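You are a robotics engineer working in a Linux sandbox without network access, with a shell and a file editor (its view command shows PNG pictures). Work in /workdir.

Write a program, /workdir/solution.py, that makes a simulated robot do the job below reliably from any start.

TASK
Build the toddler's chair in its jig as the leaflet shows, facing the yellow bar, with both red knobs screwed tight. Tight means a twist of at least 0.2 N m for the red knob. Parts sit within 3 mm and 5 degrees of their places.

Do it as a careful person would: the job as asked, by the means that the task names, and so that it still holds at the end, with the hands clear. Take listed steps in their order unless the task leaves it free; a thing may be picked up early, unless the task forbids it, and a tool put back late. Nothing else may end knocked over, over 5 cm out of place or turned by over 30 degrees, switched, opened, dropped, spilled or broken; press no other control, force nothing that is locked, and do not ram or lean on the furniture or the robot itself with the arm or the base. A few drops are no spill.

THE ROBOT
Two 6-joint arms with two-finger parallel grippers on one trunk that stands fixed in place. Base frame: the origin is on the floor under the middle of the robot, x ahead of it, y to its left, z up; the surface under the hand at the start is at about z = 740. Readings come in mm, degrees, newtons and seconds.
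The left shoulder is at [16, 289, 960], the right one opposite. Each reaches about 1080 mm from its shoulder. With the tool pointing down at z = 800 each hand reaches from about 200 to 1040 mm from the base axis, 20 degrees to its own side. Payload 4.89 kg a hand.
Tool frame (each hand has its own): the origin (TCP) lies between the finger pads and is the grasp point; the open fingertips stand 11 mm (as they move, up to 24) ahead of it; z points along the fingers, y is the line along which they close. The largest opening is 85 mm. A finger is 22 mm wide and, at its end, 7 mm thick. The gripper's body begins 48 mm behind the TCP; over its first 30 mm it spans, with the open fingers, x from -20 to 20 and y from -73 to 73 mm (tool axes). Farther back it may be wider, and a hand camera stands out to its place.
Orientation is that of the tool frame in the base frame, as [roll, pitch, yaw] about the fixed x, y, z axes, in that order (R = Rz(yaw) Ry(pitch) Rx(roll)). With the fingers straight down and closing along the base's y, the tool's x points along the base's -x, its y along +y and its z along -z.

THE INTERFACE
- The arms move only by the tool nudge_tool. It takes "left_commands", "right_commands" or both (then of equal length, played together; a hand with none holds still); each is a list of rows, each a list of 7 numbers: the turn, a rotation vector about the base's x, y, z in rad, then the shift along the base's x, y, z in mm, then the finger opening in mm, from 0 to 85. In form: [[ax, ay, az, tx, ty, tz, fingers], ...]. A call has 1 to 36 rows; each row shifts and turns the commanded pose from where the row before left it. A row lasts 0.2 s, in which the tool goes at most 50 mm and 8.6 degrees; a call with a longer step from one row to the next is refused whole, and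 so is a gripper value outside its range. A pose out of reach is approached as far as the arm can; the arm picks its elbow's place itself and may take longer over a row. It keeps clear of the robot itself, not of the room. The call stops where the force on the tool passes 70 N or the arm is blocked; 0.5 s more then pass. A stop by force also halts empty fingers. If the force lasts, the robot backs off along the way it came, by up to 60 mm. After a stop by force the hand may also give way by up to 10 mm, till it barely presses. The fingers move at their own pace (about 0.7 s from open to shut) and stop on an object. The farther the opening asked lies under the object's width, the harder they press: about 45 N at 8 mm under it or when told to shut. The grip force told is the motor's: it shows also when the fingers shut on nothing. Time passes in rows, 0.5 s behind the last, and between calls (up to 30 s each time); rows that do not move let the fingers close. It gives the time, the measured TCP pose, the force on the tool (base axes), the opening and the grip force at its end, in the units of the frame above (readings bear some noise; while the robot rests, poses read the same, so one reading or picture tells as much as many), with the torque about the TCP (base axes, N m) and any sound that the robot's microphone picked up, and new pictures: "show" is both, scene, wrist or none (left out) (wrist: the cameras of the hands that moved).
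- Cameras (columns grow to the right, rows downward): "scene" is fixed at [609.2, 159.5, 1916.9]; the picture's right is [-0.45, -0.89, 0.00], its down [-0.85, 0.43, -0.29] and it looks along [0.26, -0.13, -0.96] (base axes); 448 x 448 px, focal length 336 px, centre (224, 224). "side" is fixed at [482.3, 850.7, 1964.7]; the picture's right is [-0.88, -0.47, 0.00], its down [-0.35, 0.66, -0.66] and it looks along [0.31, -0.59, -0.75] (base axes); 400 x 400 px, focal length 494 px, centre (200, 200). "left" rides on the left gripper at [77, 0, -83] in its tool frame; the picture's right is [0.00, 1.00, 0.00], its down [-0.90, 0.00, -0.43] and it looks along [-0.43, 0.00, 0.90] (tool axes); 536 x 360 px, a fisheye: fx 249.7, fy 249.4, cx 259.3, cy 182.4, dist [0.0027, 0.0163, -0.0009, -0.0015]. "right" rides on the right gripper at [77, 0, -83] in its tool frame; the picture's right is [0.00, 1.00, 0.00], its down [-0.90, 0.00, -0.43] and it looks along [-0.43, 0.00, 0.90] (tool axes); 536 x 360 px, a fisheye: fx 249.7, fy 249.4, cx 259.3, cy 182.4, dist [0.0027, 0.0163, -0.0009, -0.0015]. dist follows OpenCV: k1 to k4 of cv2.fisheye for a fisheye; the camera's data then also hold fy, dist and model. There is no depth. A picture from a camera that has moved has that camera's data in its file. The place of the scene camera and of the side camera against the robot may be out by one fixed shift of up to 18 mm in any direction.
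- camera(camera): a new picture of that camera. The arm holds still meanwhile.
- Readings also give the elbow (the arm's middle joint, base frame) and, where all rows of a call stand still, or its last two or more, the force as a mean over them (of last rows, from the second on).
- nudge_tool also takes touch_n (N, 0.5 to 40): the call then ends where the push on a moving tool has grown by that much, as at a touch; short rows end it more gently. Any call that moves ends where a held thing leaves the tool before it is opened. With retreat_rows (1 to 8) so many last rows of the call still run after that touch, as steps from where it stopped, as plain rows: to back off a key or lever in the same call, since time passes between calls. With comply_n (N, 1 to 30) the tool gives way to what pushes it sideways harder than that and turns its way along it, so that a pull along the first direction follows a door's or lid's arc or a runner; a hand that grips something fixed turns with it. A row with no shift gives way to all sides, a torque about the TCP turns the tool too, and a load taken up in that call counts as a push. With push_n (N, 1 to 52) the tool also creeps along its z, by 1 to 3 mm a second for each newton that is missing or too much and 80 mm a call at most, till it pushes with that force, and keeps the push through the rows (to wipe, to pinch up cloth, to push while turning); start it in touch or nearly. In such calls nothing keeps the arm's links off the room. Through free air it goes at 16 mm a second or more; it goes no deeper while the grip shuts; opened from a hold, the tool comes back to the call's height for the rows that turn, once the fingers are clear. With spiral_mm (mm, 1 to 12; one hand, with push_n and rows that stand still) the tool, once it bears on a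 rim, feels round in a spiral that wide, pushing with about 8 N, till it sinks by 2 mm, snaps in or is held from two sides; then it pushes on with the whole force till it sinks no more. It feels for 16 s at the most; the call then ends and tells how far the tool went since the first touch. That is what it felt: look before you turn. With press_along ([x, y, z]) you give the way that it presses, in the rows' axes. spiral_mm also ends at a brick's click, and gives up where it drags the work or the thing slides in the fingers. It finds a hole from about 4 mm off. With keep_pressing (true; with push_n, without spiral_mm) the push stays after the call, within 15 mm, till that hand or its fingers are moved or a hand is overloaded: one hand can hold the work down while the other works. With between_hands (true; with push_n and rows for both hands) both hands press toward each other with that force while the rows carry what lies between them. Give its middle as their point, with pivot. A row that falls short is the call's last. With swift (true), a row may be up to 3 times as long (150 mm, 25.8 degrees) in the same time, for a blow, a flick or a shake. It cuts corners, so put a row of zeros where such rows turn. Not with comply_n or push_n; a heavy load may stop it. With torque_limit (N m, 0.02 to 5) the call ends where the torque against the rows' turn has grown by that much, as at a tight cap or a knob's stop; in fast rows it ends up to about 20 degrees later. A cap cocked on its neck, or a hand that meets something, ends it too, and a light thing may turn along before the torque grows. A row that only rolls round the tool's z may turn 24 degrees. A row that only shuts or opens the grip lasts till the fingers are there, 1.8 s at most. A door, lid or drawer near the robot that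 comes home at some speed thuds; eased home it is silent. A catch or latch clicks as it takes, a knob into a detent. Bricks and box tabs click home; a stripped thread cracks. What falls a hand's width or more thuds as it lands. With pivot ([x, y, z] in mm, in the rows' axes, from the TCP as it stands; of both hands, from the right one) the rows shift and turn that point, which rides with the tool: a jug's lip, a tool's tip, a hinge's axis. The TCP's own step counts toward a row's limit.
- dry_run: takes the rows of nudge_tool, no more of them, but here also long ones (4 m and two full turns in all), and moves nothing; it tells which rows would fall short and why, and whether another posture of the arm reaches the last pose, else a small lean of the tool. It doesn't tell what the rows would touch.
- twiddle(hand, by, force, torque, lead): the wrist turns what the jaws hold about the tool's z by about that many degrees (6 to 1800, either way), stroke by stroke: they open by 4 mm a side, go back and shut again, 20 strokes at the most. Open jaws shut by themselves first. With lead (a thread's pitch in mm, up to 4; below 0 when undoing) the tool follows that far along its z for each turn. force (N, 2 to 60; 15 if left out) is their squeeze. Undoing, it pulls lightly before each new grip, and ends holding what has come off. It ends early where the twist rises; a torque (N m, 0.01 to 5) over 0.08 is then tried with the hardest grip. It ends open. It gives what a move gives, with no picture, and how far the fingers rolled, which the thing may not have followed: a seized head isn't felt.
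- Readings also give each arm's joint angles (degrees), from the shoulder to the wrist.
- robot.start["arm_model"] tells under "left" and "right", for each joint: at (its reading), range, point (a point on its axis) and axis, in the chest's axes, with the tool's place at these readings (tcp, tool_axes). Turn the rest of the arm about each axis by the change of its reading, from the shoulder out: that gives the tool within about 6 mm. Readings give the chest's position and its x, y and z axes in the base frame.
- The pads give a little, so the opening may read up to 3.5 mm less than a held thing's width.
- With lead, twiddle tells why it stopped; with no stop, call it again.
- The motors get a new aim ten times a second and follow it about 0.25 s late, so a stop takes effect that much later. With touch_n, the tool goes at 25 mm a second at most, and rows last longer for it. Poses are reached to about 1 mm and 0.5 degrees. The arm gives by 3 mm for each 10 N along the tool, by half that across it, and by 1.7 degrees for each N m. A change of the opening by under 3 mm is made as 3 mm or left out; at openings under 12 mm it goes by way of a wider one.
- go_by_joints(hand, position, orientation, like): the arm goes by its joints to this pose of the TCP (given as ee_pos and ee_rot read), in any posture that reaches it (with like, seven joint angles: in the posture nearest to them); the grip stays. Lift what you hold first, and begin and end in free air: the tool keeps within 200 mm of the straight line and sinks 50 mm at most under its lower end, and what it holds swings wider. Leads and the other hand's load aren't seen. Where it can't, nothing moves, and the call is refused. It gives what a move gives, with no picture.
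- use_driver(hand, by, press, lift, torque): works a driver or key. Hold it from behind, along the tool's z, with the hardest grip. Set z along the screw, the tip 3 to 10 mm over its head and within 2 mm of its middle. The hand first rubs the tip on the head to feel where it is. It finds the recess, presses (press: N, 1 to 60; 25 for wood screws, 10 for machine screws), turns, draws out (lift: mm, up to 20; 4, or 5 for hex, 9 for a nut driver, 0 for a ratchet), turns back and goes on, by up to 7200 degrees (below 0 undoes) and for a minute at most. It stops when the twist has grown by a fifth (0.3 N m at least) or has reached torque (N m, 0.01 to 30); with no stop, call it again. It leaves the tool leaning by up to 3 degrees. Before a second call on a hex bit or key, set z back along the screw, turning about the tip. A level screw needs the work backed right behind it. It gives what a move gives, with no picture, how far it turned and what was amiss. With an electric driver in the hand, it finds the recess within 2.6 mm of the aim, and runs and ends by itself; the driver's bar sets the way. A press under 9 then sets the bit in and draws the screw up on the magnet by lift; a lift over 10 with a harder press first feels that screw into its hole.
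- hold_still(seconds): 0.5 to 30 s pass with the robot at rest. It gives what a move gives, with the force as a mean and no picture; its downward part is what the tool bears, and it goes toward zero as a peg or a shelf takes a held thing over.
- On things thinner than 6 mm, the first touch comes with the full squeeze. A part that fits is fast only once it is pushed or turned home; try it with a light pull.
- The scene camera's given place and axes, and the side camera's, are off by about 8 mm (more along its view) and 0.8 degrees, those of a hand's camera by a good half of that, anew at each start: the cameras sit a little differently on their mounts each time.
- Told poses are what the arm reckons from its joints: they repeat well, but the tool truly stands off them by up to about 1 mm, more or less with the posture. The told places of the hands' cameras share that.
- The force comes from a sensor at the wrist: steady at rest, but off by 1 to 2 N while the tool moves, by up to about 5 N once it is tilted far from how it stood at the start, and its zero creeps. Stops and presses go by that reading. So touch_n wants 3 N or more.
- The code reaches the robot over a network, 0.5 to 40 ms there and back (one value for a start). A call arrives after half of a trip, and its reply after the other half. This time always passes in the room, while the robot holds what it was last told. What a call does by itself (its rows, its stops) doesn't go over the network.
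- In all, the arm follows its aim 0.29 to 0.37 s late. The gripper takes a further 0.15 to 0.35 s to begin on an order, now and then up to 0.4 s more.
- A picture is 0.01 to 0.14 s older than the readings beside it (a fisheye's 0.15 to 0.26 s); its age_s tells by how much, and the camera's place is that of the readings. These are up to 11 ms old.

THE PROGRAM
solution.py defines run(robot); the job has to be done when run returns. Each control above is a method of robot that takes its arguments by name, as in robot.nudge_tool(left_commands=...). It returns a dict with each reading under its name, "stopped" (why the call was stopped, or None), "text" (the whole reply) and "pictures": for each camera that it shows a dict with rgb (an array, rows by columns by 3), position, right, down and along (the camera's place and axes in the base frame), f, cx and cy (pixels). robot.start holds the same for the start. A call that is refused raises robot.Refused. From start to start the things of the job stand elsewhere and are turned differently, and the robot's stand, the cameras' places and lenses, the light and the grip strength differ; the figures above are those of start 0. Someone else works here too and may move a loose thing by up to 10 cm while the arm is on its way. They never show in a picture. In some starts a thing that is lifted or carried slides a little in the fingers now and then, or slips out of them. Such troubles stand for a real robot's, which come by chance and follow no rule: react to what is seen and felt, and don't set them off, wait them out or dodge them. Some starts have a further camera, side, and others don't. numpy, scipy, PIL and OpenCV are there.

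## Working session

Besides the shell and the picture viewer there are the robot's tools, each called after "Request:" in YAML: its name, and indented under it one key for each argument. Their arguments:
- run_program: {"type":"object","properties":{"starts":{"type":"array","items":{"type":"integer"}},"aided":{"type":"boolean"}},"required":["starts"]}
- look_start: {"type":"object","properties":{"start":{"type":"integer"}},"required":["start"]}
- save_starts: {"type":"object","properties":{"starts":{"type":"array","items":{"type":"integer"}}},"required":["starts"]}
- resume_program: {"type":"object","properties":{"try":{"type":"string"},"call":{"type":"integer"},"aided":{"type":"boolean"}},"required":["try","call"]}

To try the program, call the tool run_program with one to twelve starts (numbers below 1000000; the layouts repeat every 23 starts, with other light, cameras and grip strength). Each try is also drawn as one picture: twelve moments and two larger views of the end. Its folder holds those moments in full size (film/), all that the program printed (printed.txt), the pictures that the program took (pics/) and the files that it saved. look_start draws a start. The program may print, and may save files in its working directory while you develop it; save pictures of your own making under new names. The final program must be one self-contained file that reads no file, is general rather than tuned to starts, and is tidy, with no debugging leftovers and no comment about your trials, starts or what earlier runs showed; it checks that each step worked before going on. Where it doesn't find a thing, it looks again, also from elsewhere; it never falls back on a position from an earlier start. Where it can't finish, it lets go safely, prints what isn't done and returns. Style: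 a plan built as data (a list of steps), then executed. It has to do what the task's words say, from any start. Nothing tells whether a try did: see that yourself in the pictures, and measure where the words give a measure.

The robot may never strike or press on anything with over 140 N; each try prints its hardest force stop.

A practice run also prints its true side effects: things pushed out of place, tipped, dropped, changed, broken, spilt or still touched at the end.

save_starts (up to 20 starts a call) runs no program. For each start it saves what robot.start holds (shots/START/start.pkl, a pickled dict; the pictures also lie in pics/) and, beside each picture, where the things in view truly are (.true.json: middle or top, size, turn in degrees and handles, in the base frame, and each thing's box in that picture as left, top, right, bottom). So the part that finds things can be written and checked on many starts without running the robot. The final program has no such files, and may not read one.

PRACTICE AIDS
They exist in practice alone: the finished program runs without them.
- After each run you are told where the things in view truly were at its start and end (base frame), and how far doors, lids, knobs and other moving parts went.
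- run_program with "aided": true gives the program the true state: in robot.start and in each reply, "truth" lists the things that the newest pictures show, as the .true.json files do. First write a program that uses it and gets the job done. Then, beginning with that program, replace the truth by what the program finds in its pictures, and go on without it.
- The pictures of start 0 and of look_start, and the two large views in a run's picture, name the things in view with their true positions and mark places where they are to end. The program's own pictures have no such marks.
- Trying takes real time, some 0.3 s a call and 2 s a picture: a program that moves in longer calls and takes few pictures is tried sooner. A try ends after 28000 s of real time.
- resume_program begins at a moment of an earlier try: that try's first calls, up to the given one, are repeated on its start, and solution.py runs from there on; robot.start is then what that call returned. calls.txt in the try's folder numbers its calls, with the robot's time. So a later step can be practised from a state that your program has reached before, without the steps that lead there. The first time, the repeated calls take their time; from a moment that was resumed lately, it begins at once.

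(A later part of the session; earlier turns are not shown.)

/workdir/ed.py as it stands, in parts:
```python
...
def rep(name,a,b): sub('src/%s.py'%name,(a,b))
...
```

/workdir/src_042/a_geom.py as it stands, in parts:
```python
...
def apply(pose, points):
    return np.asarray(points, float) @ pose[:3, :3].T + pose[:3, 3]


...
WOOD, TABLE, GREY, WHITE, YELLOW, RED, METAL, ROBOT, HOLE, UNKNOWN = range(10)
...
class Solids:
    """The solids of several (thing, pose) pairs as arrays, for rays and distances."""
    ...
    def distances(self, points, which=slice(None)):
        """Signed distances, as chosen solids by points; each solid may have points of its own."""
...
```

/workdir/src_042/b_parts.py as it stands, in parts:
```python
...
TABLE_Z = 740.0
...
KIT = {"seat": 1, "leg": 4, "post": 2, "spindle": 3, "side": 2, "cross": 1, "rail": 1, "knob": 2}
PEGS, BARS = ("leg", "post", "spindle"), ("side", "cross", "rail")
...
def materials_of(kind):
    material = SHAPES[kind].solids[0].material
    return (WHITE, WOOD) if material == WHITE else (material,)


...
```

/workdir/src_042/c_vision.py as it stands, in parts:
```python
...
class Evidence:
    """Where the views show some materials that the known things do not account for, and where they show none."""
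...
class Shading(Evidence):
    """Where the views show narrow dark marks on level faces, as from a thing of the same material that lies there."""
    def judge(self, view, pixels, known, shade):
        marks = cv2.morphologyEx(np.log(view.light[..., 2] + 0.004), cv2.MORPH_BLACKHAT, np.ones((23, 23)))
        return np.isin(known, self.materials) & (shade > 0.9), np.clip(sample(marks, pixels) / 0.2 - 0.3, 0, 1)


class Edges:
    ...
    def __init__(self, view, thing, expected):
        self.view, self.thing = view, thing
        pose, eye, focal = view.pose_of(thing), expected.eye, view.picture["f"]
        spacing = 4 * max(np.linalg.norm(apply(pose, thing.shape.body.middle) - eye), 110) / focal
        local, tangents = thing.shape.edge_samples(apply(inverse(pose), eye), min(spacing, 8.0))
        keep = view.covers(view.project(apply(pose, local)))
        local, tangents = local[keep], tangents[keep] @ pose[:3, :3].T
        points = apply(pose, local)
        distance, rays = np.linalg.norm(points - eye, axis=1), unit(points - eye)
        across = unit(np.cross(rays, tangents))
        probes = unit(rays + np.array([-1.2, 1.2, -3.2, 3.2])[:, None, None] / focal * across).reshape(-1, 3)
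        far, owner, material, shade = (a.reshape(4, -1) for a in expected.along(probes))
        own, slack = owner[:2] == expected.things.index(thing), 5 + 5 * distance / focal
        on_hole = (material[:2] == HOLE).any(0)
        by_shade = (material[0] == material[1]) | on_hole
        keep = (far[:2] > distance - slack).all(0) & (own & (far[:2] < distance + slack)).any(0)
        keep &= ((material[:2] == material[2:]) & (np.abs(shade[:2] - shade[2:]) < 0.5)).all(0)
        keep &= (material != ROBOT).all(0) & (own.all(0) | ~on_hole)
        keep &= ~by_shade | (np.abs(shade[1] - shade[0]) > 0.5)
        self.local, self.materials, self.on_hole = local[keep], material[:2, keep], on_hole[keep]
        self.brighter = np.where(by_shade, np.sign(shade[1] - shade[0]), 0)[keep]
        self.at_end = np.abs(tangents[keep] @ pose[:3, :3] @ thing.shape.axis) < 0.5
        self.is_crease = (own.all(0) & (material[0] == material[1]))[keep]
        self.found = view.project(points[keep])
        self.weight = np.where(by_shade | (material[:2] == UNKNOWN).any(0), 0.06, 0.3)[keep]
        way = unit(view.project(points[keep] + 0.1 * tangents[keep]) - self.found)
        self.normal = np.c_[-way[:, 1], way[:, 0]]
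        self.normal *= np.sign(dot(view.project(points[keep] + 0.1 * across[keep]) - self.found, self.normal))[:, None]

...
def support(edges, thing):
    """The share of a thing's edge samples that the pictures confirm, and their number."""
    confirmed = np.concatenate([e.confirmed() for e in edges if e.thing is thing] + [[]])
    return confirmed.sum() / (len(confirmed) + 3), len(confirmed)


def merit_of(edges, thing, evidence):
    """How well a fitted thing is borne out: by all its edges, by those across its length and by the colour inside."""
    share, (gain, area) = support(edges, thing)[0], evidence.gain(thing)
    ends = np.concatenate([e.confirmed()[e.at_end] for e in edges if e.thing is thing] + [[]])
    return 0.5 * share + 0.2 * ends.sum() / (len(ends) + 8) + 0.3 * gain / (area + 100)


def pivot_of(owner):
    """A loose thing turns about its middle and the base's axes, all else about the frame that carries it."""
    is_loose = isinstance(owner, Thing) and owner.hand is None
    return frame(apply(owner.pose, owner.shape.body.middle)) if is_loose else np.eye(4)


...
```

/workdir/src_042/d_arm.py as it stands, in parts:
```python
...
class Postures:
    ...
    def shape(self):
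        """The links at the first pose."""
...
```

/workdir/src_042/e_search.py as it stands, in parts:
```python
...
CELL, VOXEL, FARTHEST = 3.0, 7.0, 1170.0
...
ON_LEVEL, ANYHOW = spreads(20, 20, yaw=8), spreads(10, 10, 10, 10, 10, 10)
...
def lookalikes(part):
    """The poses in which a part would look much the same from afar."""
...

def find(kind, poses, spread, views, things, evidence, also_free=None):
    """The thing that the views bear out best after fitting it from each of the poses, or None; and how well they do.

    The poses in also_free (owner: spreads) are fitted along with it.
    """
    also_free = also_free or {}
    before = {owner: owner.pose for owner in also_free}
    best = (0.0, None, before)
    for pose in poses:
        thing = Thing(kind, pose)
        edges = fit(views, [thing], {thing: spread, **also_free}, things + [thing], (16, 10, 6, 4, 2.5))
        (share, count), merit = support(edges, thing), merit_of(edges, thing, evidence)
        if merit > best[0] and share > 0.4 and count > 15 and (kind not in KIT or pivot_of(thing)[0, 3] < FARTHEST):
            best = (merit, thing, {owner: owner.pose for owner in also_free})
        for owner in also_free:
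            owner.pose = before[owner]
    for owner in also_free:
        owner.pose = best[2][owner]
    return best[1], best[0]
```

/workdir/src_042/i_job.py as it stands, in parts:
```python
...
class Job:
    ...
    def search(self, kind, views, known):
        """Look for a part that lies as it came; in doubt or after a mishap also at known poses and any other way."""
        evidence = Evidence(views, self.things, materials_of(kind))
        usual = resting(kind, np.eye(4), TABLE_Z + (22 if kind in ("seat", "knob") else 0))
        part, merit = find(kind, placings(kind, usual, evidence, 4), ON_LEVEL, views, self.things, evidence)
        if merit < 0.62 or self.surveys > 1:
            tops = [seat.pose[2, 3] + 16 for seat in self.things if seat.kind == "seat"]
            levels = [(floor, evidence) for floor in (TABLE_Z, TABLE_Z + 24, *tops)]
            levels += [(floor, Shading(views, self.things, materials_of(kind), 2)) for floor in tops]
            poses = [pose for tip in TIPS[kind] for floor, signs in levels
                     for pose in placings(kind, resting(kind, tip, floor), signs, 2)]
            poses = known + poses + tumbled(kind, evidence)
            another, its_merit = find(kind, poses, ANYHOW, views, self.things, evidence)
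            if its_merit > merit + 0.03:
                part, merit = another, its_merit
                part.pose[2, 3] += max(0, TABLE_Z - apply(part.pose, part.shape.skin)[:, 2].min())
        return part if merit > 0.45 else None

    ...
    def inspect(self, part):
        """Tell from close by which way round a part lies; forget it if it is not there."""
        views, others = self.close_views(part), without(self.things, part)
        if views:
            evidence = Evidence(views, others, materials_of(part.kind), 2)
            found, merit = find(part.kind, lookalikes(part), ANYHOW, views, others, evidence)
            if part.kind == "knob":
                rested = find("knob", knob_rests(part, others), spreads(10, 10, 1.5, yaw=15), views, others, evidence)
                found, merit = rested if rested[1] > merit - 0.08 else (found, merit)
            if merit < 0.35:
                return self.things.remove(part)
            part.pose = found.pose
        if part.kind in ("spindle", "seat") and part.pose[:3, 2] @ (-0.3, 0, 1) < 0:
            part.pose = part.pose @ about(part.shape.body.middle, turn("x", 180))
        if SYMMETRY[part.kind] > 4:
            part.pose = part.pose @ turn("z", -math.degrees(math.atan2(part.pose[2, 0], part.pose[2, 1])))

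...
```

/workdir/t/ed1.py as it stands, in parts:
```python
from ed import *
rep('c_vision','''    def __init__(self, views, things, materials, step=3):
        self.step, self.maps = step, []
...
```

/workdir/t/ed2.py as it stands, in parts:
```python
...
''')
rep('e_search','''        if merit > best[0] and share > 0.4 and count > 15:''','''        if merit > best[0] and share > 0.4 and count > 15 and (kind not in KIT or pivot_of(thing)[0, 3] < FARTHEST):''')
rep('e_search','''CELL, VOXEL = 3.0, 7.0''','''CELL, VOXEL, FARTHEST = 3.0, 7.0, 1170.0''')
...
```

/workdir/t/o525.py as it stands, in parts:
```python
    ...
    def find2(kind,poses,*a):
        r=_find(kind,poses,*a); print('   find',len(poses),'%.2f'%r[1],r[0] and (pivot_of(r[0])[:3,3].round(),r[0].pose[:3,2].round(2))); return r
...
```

View /workdir/v/a.png

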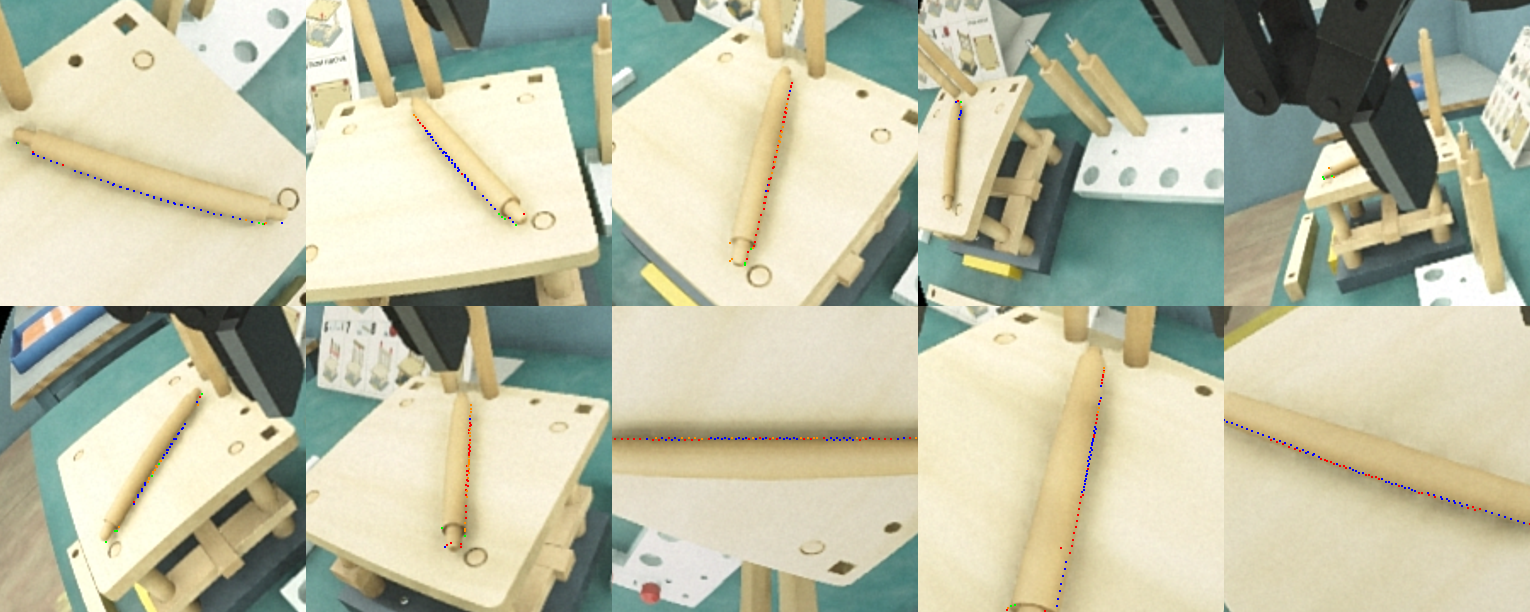

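```bash
cd /workdir && cat > /tmp/e1.py <<'E'
from ed import rep
rep('c_vision','''        on_hole = (material[:2] == HOLE).any(0)
''','''        if thing.kind in ROUND and not thing.hand and abs(pose[2, 2]) < 0.5:
            shade -= 0.6 * (owner == expected.things.index(thing))  # lying, it looks darker than what it lies on
        on_hole = (material[:2] == HOLE).any(0)
''')
rep('c_vision','''def merit_of(edges, thing, evidence):
    """How well a fitted thing is borne out: by all its edges, by those across its length and by the colour inside."""
    share, (gain, area) = support(edges, thing)[0], evidence.gain(thing)
''','''def merit_of(edges, thing, evidence, shading=None):
    """How well a fitted thing is borne out: by all its edges, by those across its length and by the colour inside.

    The shading counts only where it speaks for the thing.
    """
    share, shaded = support(edges, thing)[0], shading.gain(thing) if shading else (0, 0)
    gain, area = np.add(evidence.gain(thing), shaded if shaded[0] > 0 else 0)
''')
rep('c_vision','np.ones((23, 23))','np.ones((45, 45))')
rep('e_search','''def find(kind, poses, spread, views, things, evidence, also_free=None):''','''def is_possible(thing, things):
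    """Whether a part lies on the table's near side, and not mostly inside the things."""
    inside = Solids([(known, known.pose) for known in things]).distances(apply(thing.pose, thing.shape.core)) < 0
    return thing.kind not in KIT or pivot_of(thing)[0, 3] < FARTHEST and inside.any(0).mean() < 0.6


def find(kind, poses, spread, views, things, evidence, also_free=None, shading=None):''')
rep('e_search','merit_of(edges, thing, evidence)','merit_of(edges, thing, evidence, shading)')
rep('e_search','(kind not in KIT or pivot_of(thing)[0, 3] < FARTHEST)','is_possible(thing, things)')
rep('i_job','''            levels = [(floor, evidence) for floor in (TABLE_Z, TABLE_Z + 24, *tops)]
            levels += [(floor, Shading(views, self.things, materials_of(kind), 2)) for floor in tops]
''','''            shading = Shading(views, self.things, materials_of(kind), 2)
            levels = [(floor, evidence) for floor in (TABLE_Z, TABLE_Z + 24, *tops)] + [(top, shading) for top in tops]
''')
rep('i_job','find(kind, poses, ANYHOW, views, self.things, evidence)','find(kind, poses, ANYHOW, views, self.things, evidence, shading=shading)')
rep('i_job','''            evidence = Evidence(views, others, materials_of(part.kind), 2)
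            found, merit = find(part.kind, lookalikes(part), ANYHOW, views, others, evidence)
''','''            evidence, shading = (signs(views, others, materials_of(part.kind), 2) for signs in (Evidence, Shading))
            found, merit = find(part.kind, lookalikes(part), ANYHOW, views, others, evidence, shading=shading)
''')
E
grep -n "^PEGS\|^BARS\|PEGS, BARS" src/*.py; PYTHONPATH=/workdir python /tmp/e1.py; grep -n "class Shape" -A32 src/a_geom.py | grep -n "core" ; grep -n "def core" -A10 src/*.py
```

```text
src/b_parts.py:49:PEGS, BARS = ("leg", "post", "spindle"), ("side", "cross", "rail")
19:216-    def core(self):
src/a_geom.py:216:    def core(self):
src/a_geom.py-217-        """Some points spread evenly through the inside."""
src/a_geom.py-218-        points = np.random.default_rng(0).uniform(self.skin.min(0), self.skin.max(0), (2000, 3))
src/a_geom.py-219-        return points[Solids([(Thing(None, None, self), np.eye(4))]).distances(points).min(0) < 0][:300]
src/a_geom.py-220-
src/a_geom.py-221-    def edge_samples(self, eye, spacing):
src/a_geom.py-222-        samples = [solid.edge_samples(eye, spacing) for solid in self.solids + self.holes if solid.edges]
src/a_geom.py-223-        return tuple(np.vstack(column) for column in zip(*samples))
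src/a_geom.py-224-
src/a_geom.py-225-
src/a_geom.py-226-class Thing:
```

```bash
cd /workdir && cmp solution.py solution_042.txt && echo same && diff -ru src_042 src; sed -n 40,60p src/b_parts.py; cat t/o525.py; cat t/o525b.py
```

```text
same
diff -ru src_042/c_vision.py src/c_vision.py
--- src_042/c_vision.py	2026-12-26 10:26:45.651288277 +0000
+++ src/c_vision.py	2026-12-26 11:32:40.335785486 +0000
@@ -156,7 +156,7 @@
     """Where the views show narrow dark marks on level faces, as from a thing of the same material that lies there."""
 
     def judge(self, view, pixels, known, shade):
-        marks = cv2.morphologyEx(np.log(view.light[..., 2] + 0.004), cv2.MORPH_BLACKHAT, np.ones((23, 23)))
+        marks = cv2.morphologyEx(np.log(view.light[..., 2] + 0.004), cv2.MORPH_BLACKHAT, np.ones((45, 45)))
         return np.isin(known, self.materials) & (shade > 0.9), np.clip(sample(marks, pixels) / 0.2 - 0.3, 0, 1)
 
 
@@ -176,6 +176,8 @@
         probes = unit(rays + np.array([-1.2, 1.2, -3.2, 3.2])[:, None, None] / focal * across).reshape(-1, 3)
         far, owner, material, shade = (a.reshape(4, -1) for a in expected.along(probes))
         own, slack = owner[:2] == expected.things.index(thing), 5 + 5 * distance / focal
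+        if thing.kind in ROUND and not thing.hand and abs(pose[2, 2]) < 0.5:
+            shade -= 0.6 * (owner == expected.things.index(thing))  # lying, it looks darker than what it lies on
         on_hole = (material[:2] == HOLE).any(0)
         by_shade = (material[0] == material[1]) | on_hole
         keep = (far[:2] > distance - slack).all(0) & (own & (far[:2] < distance + slack)).any(0)
@@ -246,9 +248,13 @@
     return confirmed.sum() / (len(confirmed) + 3), len(confirmed)
 
 
-def merit_of(edges, thing, evidence):
-    """How well a fitted thing is borne out: by all its edges, by those across its length and by the colour inside."""
-    share, (gain, area) = support(edges, thing)[0], evidence.gain(thing)
+def merit_of(edges, thing, evidence, shading=None):
+    """How well a fitted thing is borne out: by all its edges, by those across its length and by the colour inside.
+
+    The shading counts only where it speaks for the thing.
+    """
+    share, shaded = support(edges, thing)[0], shading.gain(thing) if shading else (0, 0)
+    gain, area = np.add(evidence.gain(thing), shaded if shaded[0] > 0 else 0)
     ends = np.concatenate([e.confirmed()[e.at_end] for e in edges if e.thing is thing] + [[]])
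     return 0.5 * share + 0.2 * ends.sum() / (len(ends) + 8) + 0.3 * gain / (area + 100)
 
diff -ru src_042/e_search.py src/e_search.py
--- src_042/e_search.py	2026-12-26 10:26:45.652394198 +0000
+++ src/e_search.py	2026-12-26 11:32:40.336454316 +0000
@@ -115,7 +115,13 @@
     return distinct("knob", [*poses[::12], *poses])
 
 
-def find(kind, poses, spread, views, things, evidence, also_free=None):
+def is_possible(thing, things):
+    """Whether a part lies on the table's near side, and not mostly inside the things."""
+    inside = Solids([(known, known.pose) for known in things]).distances(apply(thing.pose, thing.shape.core)) < 0
+    return thing.kind not in KIT or pivot_of(thing)[0, 3] < FARTHEST and inside.any(0).mean() < 0.6
+
+
+def find(kind, poses, spread, views, things, evidence, also_free=None, shading=None):
     """The thing that the views bear out best after fitting it from each of the poses, or None; and how well they do.
 
     The poses in also_free (owner: spreads) are fitted along with it.
@@ -126,8 +132,8 @@
     for pose in poses:
         thing = Thing(kind, pose)
         edges = fit(views, [thing], {thing: spread, **also_free}, things + [thing], (16, 10, 6, 4, 2.5))
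-        (share, count), merit = support(edges, thing), merit_of(edges, thing, evidence)
-        if merit > best[0] and share > 0.4 and count > 15 and (kind not in KIT or pivot_of(thing)[0, 3] < FARTHEST):
+        (share, count), merit = support(edges, thing), merit_of(edges, thing, evidence, shading)
+        if merit > best[0] and share > 0.4 and count > 15 and is_possible(thing, things):
             best = (merit, thing, {owner: owner.pose for owner in also_free})
         for owner in also_free:
             owner.pose = before[owner]
diff -ru src_042/i_job.py src/i_job.py
--- src_042/i_job.py	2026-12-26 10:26:45.652501528 +0000
+++ src/i_job.py	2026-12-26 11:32:40.336954087 +0000
@@ -178,12 +178,12 @@
         part, merit = find(kind, placings(kind, usual, evidence, 4), ON_LEVEL, views, self.things, evidence)
         if merit < 0.62 or self.surveys > 1:
             tops = [seat.pose[2, 3] + 16 for seat in self.things if seat.kind == "seat"]
-            levels = [(floor, evidence) for floor in (TABLE_Z, TABLE_Z + 24, *tops)]
-            levels += [(floor, Shading(views, self.things, materials_of(kind), 2)) for floor in tops]
+            shading = Shading(views, self.things, materials_of(kind), 2)
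+            levels = [(floor, evidence) for floor in (TABLE_Z, TABLE_Z + 24, *tops)] + [(top, shading) for top in tops]
             poses = [pose for tip in TIPS[kind] for floor, signs in levels
                      for pose in placings(kind, resting(kind, tip, floor), signs, 2)]
             poses = known + poses + tumbled(kind, evidence)
-            another, its_merit = find(kind, poses, ANYHOW, views, self.things, evidence)
+            another, its_merit = find(kind, poses, ANYHOW, views, self.things, evidence, shading=shading)
             if its_merit > merit + 0.03:
                 part, merit = another, its_merit
                 part.pose[2, 3] += max(0, TABLE_Z - apply(part.pose, part.shape.skin)[:, 2].min())
@@ -212,8 +212,8 @@
         """Tell from close by which way round a part lies; forget it if it is not there."""
         views, others = self.close_views(part), without(self.things, part)
         if views:
-            evidence = Evidence(views, others, materials_of(part.kind), 2)
-            found, merit = find(part.kind, lookalikes(part), ANYHOW, views, others, evidence)
+            evidence, shading = (signs(views, others, materials_of(part.kind), 2) for signs in (Evidence, Shading))
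+            found, merit = find(part.kind, lookalikes(part), ANYHOW, views, others, evidence, shading=shading)
             if part.kind == "knob":
                 rested = find("knob", knob_rests(part, others), spreads(10, 10, 1.5, yaw=15), views, others, evidence)
                 found, merit = rested if rested[1] > merit - 0.08 else (found, merit)
                   rod(13, (165, 197)), rod(5.5, (197, 211), material=METAL)]),
    "spindle": Shape([rod(6, (0, 180), edges=False), rod(10, (2.5, 177.5)), rod(15.4, (15, 165)),
                      rod(17, (40, 140), edges="sides"), rod(17.8, (65, 115), edges="sides")]),
    "rail": Shape([box(232, 24, (0, 34))],
                  [bore(14, (0, 34), (x, 0)) for x in POST_Y] + [bore(11, (0, 15), (x, 0)) for x in SPINDLE_Y]),
    "knob": Shape([rod(19, (0, 3), material=RED), rod(27, (3, 18), material=RED),
                   rod(21, (18, 21.5), material=RED), rod(15, (21.5, 25), material=RED)], [bore(14, (0, 3))]),
}
KIT = {"seat": 1, "leg": 4, "post": 2, "spindle": 3, "side": 2, "cross": 1, "rail": 1, "knob": 2}
PEGS, BARS = ("leg", "post", "spindle"), ("side", "cross", "rail")
SYMMETRY = {"leg": 24, "side": 2, "cross": 2, "seat": 1, "spindle": 24, "post": 4, "rail": 2, "knob": 24}

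# The attitudes in which each part can rest, the usual one first.
TIPS = {kind: [turn("x", angle) for angle in angles] for kind, angles in {
    "leg": (0, 92), "post": (0, 90), "spindle": (0, 90), "side": (0, 180, 90), "cross": (0, 180, 90),
    "rail": (0, 90, 180), "seat": (0,), "knob": (0, 180, 139, 90)}.items()}


def materials_of(kind):
    material = SHAPES[kind].solids[0].material
    return (WHITE, WOOD) if material == WHITE else (material,)
from lib import *
import json,sys
from lib import _Rob
RUN='043_start525'
_j,_v=loadjob(sorted(glob.glob('runs/041_start404/look*.pkl'))[0]); MOUNT=_v[0].mount
def pic(f):
    p=json.load(open(f[:-4]+'.json')); p['rgb']=np.array(Image.open(f).convert('RGB')); return p
FILES={int(f.split('/')[-1].split('_')[0]):f for f in glob.glob(f'runs/{RUN}/pics/*_left.png')+glob.glob(f'runs/{RUN}/pics/*_right.png')}
def views_of(job,a,b):
    out=[]
    for n in sorted(FILES):
        if a<=n<=b:
            f=FILES[n]; hand='left' if 'left' in f else 'right'; p=pic(f)
            eye=frame(p['position'],Rotation.from_matrix(np.array([p['right'],p['down'],p['along']]).T).as_matrix())
            tools={hand:eye@inverse(MOUNT),other(hand):mirrored(other(hand),*PARK)}
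            v=View(p,hand,job.cell.cameras[hand],tools,{h:Offset() for h in HANDS},job.cell.arms(tools)); job.cell.last_views[hand]=v; out.append(v)
    return out
def base():
    r=_Rob(); r.start=dict(_j.cell.reply)
    for h in HANDS:
        P=mirrored(h,*PARK); r.start[h+'_ee_pos']=P[:3,3]; r.start[h+'_ee_rot']=Rotation.from_matrix(P[:3,:3]).as_euler('xyz',degrees=True); r.start[h+'_finger_gap']=85
    job=Job(r); job.find_fixtures(views_of(job,6,30)); job.surveys=2
    job.things=[t for t in job.things if t.kind not in('leg','seat')]
    for p in PLACES[:8]: job.built[p]=Thing(p.kind,job.home(p)); job.things.append(job.built[p])
    job.things+=[T('rail',626,168,740,90),T('knob',866,-278,762),T('knob',800,-282,762)]
    return job
def late(job):
    job.things=[t for t in job.things if t.kind!='spindle']
    for p in PLACES[8:11]:
        if job.home(p)[1,3]>130: job.built[p]=Thing(p.kind,job.home(p)); job.things.append(job.built[p])
if __name__=='__main__':
    job=base(); print([(t.kind,t.pose[:3,3].round()) for t in job.things if t.kind=='spindle'])
    job.things.remove(min((t for t in job.things if t.kind=='spindle'),key=lambda t:t.pose[1,3]))
    import lib
    _find=find
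    def find2(kind,poses,*a):
        r=_find(kind,poses,*a); print('   find',len(poses),'%.2f'%r[1],r[0] and (pivot_of(r[0])[:3,3].round(),r[0].pose[:3,2].round(2))); return r
    lib.find=find2
    for a,b in ((306,325),(329,349),(407,427),(430,450),(501,521)):
        if a==407: late(job)
        V=views_of(job,a,b); t=time.time(); r=job.search('spindle',V,[job.home(job.next_place('spindle'))]); print(a,len(V),r and pivot_of(r)[:3,3].round(),'%.0fs'%(time.time()-t))
import sys; sys.path.insert(0,'t')
from o525 import *
job=base(); job.things.remove(min((t for t in job.things if t.kind=='spindle'),key=lambda t:t.pose[1,3]))
true=shift(801.7,122,0)@turn('z',30)@resting('spindle',TIPS['spindle'][1],896); print(true[:3,2])
if abs(true[:3,2]@(0.87,0.5,0))<0.9: true=shift(801.7,122,0)@turn('z',-60)@resting('spindle',TIPS['spindle'][1],896)
ims=[]
for a,b in ((306,325),(329,349),(407,427),(430,450),(501,521),(524,528),(555,557),(610,614)):
    if a==407: late(job)
    V=views_of(job,a,b); ev=Evidence(V,job.things,materials_of('spindle')); sh=Shading(V,job.things,materials_of('spindle'),2)
    for sp in (ON_LEVEL,ANYHOW):
        t=Thing('spindle',true); E=fit(V,[t],{t:sp},job.things+[t],(16,10,6,4,2.5))
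        ends=np.concatenate([e.confirmed()[e.at_end] for e in E]+[[]])
        print(a,'share %.2f/%d'%support(E,t),'ends %d/%d'%(ends.sum(),len(ends)),'gain',np.round(ev.gain(t)),'shade',np.round(sh.gain(t)),'merit %.2f'%merit_of(E,t,ev),pivot_of(t)[:3,3].round(),t.pose[:3,2].round(2))
    if a in(407,524):
        t=Thing('spindle',true); E=edges_of(V,[t],job.things+[t]); [e.match(2.5) for e in E]; ims+=[overlay(v,E,1.7,crop_about(v,t)) for v in (V if a>500 else V[2:9])]
tile(ims,5)
```

```bash
cd /workdir && python - <<'E'
import re
p='src/b_parts.py'; s=open(p).read()
s=s.replace('PEGS, BARS = ("leg", "post", "spindle"), ("side", "cross", "rail")','PEGS, BARS, ROUND = ("leg", "post", "spindle"), ("side", "cross", "rail"), ("leg", "spindle")')
open(p,'w').write(s)
p='t/o525.py'; s=open(p).read()
s=s.replace("def find2(kind,poses,*a):\n        r=_find(kind,poses,*a)","def find2(kind,poses,*a,**k):\n        r=_find(kind,poses,*a,**k)")
open(p,'w').write(s)
p='t/o525b.py'; s=open(p).read()
s=s.replace("merit_of(E,t,ev)","merit_of(E,t,ev,sh)")
open(p,'w').write(s)
E
cat lib.py | head -40; (time ./py t/o525.py) > /tmp/a.txt 2>&1 & (time ./py t/o525b.py) > /tmp/b.txt 2>&1; wait; cat /tmp/a.txt /tmp/b.txt
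```

```text
import glob,pickle,time
for _f in sorted(glob.glob('/workdir/src/[a-y]_*.py')): exec(compile(open(_f).read(),_f,'exec'))
from PIL import Image, ImageDraw
from dev import tile
import scn
def true_scene(s,tr=None): return scn.true_scene(globals(),s,tr)
def mkview(pic,cam,state,cams,offsets=None):
    tools={h:frame(state[h+'_ee_pos'],Rotation.from_euler('xyz',state[h+'_ee_rot'],degrees=True).as_matrix()) for h in HANDS}
    robot=[Thing('robot',np.eye(4),gripper_shape(round(max(0,state[h+'_finger_gap']))),h) for h in HANDS]+[Thing('robot',np.eye(4),Postures(h,tools[h]).shape()) for h in HANDS]
    return View(pic,cam,cams[cam],tools,offsets or {h:Offset() for h in HANDS},robot)
def loadview(path,cams):
    r=pickle.load(open(path,'rb')); cam=list(r['pictures'])[0]
    return mkview(r['pictures'][cam],cam,r['state'],cams)
def survey(s,run='017'):
    cams={h:Camera() for h in HANDS}
    views=[mkview(*list(r['pictures'].items())[0][::-1],r['state'],cams) for r in pickle.load(open(f'runs/{run}_start{s}/survey.pkl','rb'))]
    return cams,views
def T(kind,x,y,z,yaw=0): return Thing(kind,shift(x,y,z)@turn('z',yaw))
def pstr(P): return '%s rpy%s'%(P[:3,3].round(2),Rotation.from_matrix(P[:3,:3]).as_euler('xyz',degrees=True).round(2))
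def overlay(view,edges,sc=2,crop=None,label=''):
    im=Image.fromarray(np.asarray(view.picture['rgb'])); im=im.resize((int(im.width*sc),int(im.height*sc)),Image.BICUBIC); d=ImageDraw.Draw(im)
    for e in edges:
        if e.view is not view or not len(e.local): continue
        px=(view.project(e.points())+0.5)*sc; m=e.misses()
        for p,mi,w in zip(px,m,e.weight):
            c=(0,0,255) if w<0.05 else (0,255,0) if abs(mi)<0.6 else (255,140,0) if abs(mi)<1.3 else (255,0,0)
            d.rectangle([p[0]-1,p[1]-1,p[0],p[1]],fill=c)
    if crop: im=im.crop([c*sc for c in crop])
    im=im.rotate(180)
    ImageDraw.Draw(im).text((4,4),label,fill=(255,0,255))
    return im
np.set_printoptions(suppress=True,linewidth=170,precision=2)
class _Rob:
    class Refused(Exception): pass
def loadjob(path):
    st=pickle.load(open(path,'rb')); r=_Rob(); r.start=st['reply']; job=Job(r)
    job.things=[Thing(k,p,None if sol is None else Shape([Solid(a,b,c,False,False) for a,b,c in sol]),h) for k,p,h,sol in st['things']]
    job.built={PLACES[i]:job.things[j] for i,j in st['built'].items()}
    for h,(p,c) in st['cams'].items(): job.cell.cameras[h].pose=p; job.cell.cameras[h].table_colour=c
    r.camera=lambda camera:{'pictures':st['pictures']}
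[('spindle', array([ 915., -155.,  747.])), ('spindle', array([ 915., -217.,  747.])), ('spindle', array([ 915., -279.,  747.]))]
   find 4 0.00 None
   find 17 0.69 (array([803., 122., 905.]), array([0.86, 0.51, 0.01]))
306 10 [803. 122. 905.] 15s
   find 4 0.36 (array([1138.,  409.,  830.]), array([0., 0., 1.]))
   find 21 0.66 (array([805., 120., 899.]), array([-0.84, -0.53, -0.09]))
329 10 [805. 120. 899.] 16s
   find 4 0.00 None
   find 19 0.00 None
407 10 None 16s
   find 4 0.00 None
   find 21 0.61 (array([805., 115., 900.]), array([-0.87, -0.48, -0.02]))
430 10 [805. 115. 900.] 17s
   find 4 0.00 None
   find 18 0.61 (array([805., 116., 900.]), array([ 0.87,  0.5 , -0.01]))
501 10 [805. 116. 900.] 14s

real	1m37.018s
user	1m33.505s
sys	0m1.956s
[ 0.5  -0.87  0.  ]
306 share 0.53/1022 ends 117/162 gain [0 0] shade [11086. 11088.] merit 0.70 [804. 121. 905.] [-0.86 -0.51  0.  ]
306 share 0.45/1018 ends 93/142 gain [0 0] shade [10759. 10764.] merit 0.65 [805. 119. 902.] [-0.84 -0.54 -0.06]
329 share 0.53/1088 ends 109/165 gain [0 0] shade [12241. 12256.] merit 0.69 [804. 121. 905.] [-0.86 -0.51  0.  ]
329 share 0.45/1077 ends 90/122 gain [0 0] shade [10902. 10912.] merit 0.66 [805. 120. 900.] [-0.84 -0.53 -0.09]
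407 share 0.53/983 ends 103/151 gain [0 0] shade [10421. 10424.] merit 0.69 [804. 121. 905.] [-0.86 -0.5   0.  ]
407 share 0.48/930 ends 48/115 gain [0 0] shade [7785. 7800.] merit 0.61 [804. 117. 895.] [-0.87 -0.49 -0.06]
430 share 0.50/1078 ends 106/170 gain [0 0] shade [11619. 11636.] merit 0.67 [804. 121. 905.] [-0.86 -0.51  0.  ]
430 share 0.35/1092 ends 117/177 gain [0 0] shade [11575. 11576.] merit 0.60 [803. 121. 905.] [-0.86 -0.51 -0.02]
501 share 0.57/1034 ends 103/151 gain [0 0] shade [10846. 10852.] merit 0.71 [804. 121. 905.] [-0.86 -0.51  0.  ]
501 share 0.60/1039 ends 113/149 gain [0 0] shade [10954. 10956.] merit 0.74 [803. 122. 905.] [-0.86 -0.5  -0.01]
524 share 0.47/595 ends 59/95 gain [0 0] shade [13480. 13628.] merit 0.64 [803. 122. 905.] [-0.86 -0.51  0.  ]
524 share 0.29/598 ends 55/95 gain [0 0] shade [13571. 13720.] merit 0.55 [803. 122. 905.] [-0.86 -0.51 -0.01]
555 share 0.51/324 ends 32/67 gain [0 0] shade [7376. 7476.] merit 0.63 [802. 122. 905.] [-0.86 -0.51  0.  ]
555 share 0.52/318 ends 39/61 gain [0 0] shade [7394. 7440.] merit 0.67 [801. 122. 905.] [-0.87 -0.49 -0.03]
610 share 0.51/567 ends 44/84 gain [0 0] shade [13363. 13708.] merit 0.64 [804. 121. 905.] [-0.87 -0.49  0.  ]
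610 share 0.48/573 ends 56/90 gain [0 0] shade [13440. 13760.] merit 0.64 [803. 122. 906.] [-0.86 -0.5  -0.01]

real	0m33.819s
user	0m32.054s
sys	0m1.166s
```

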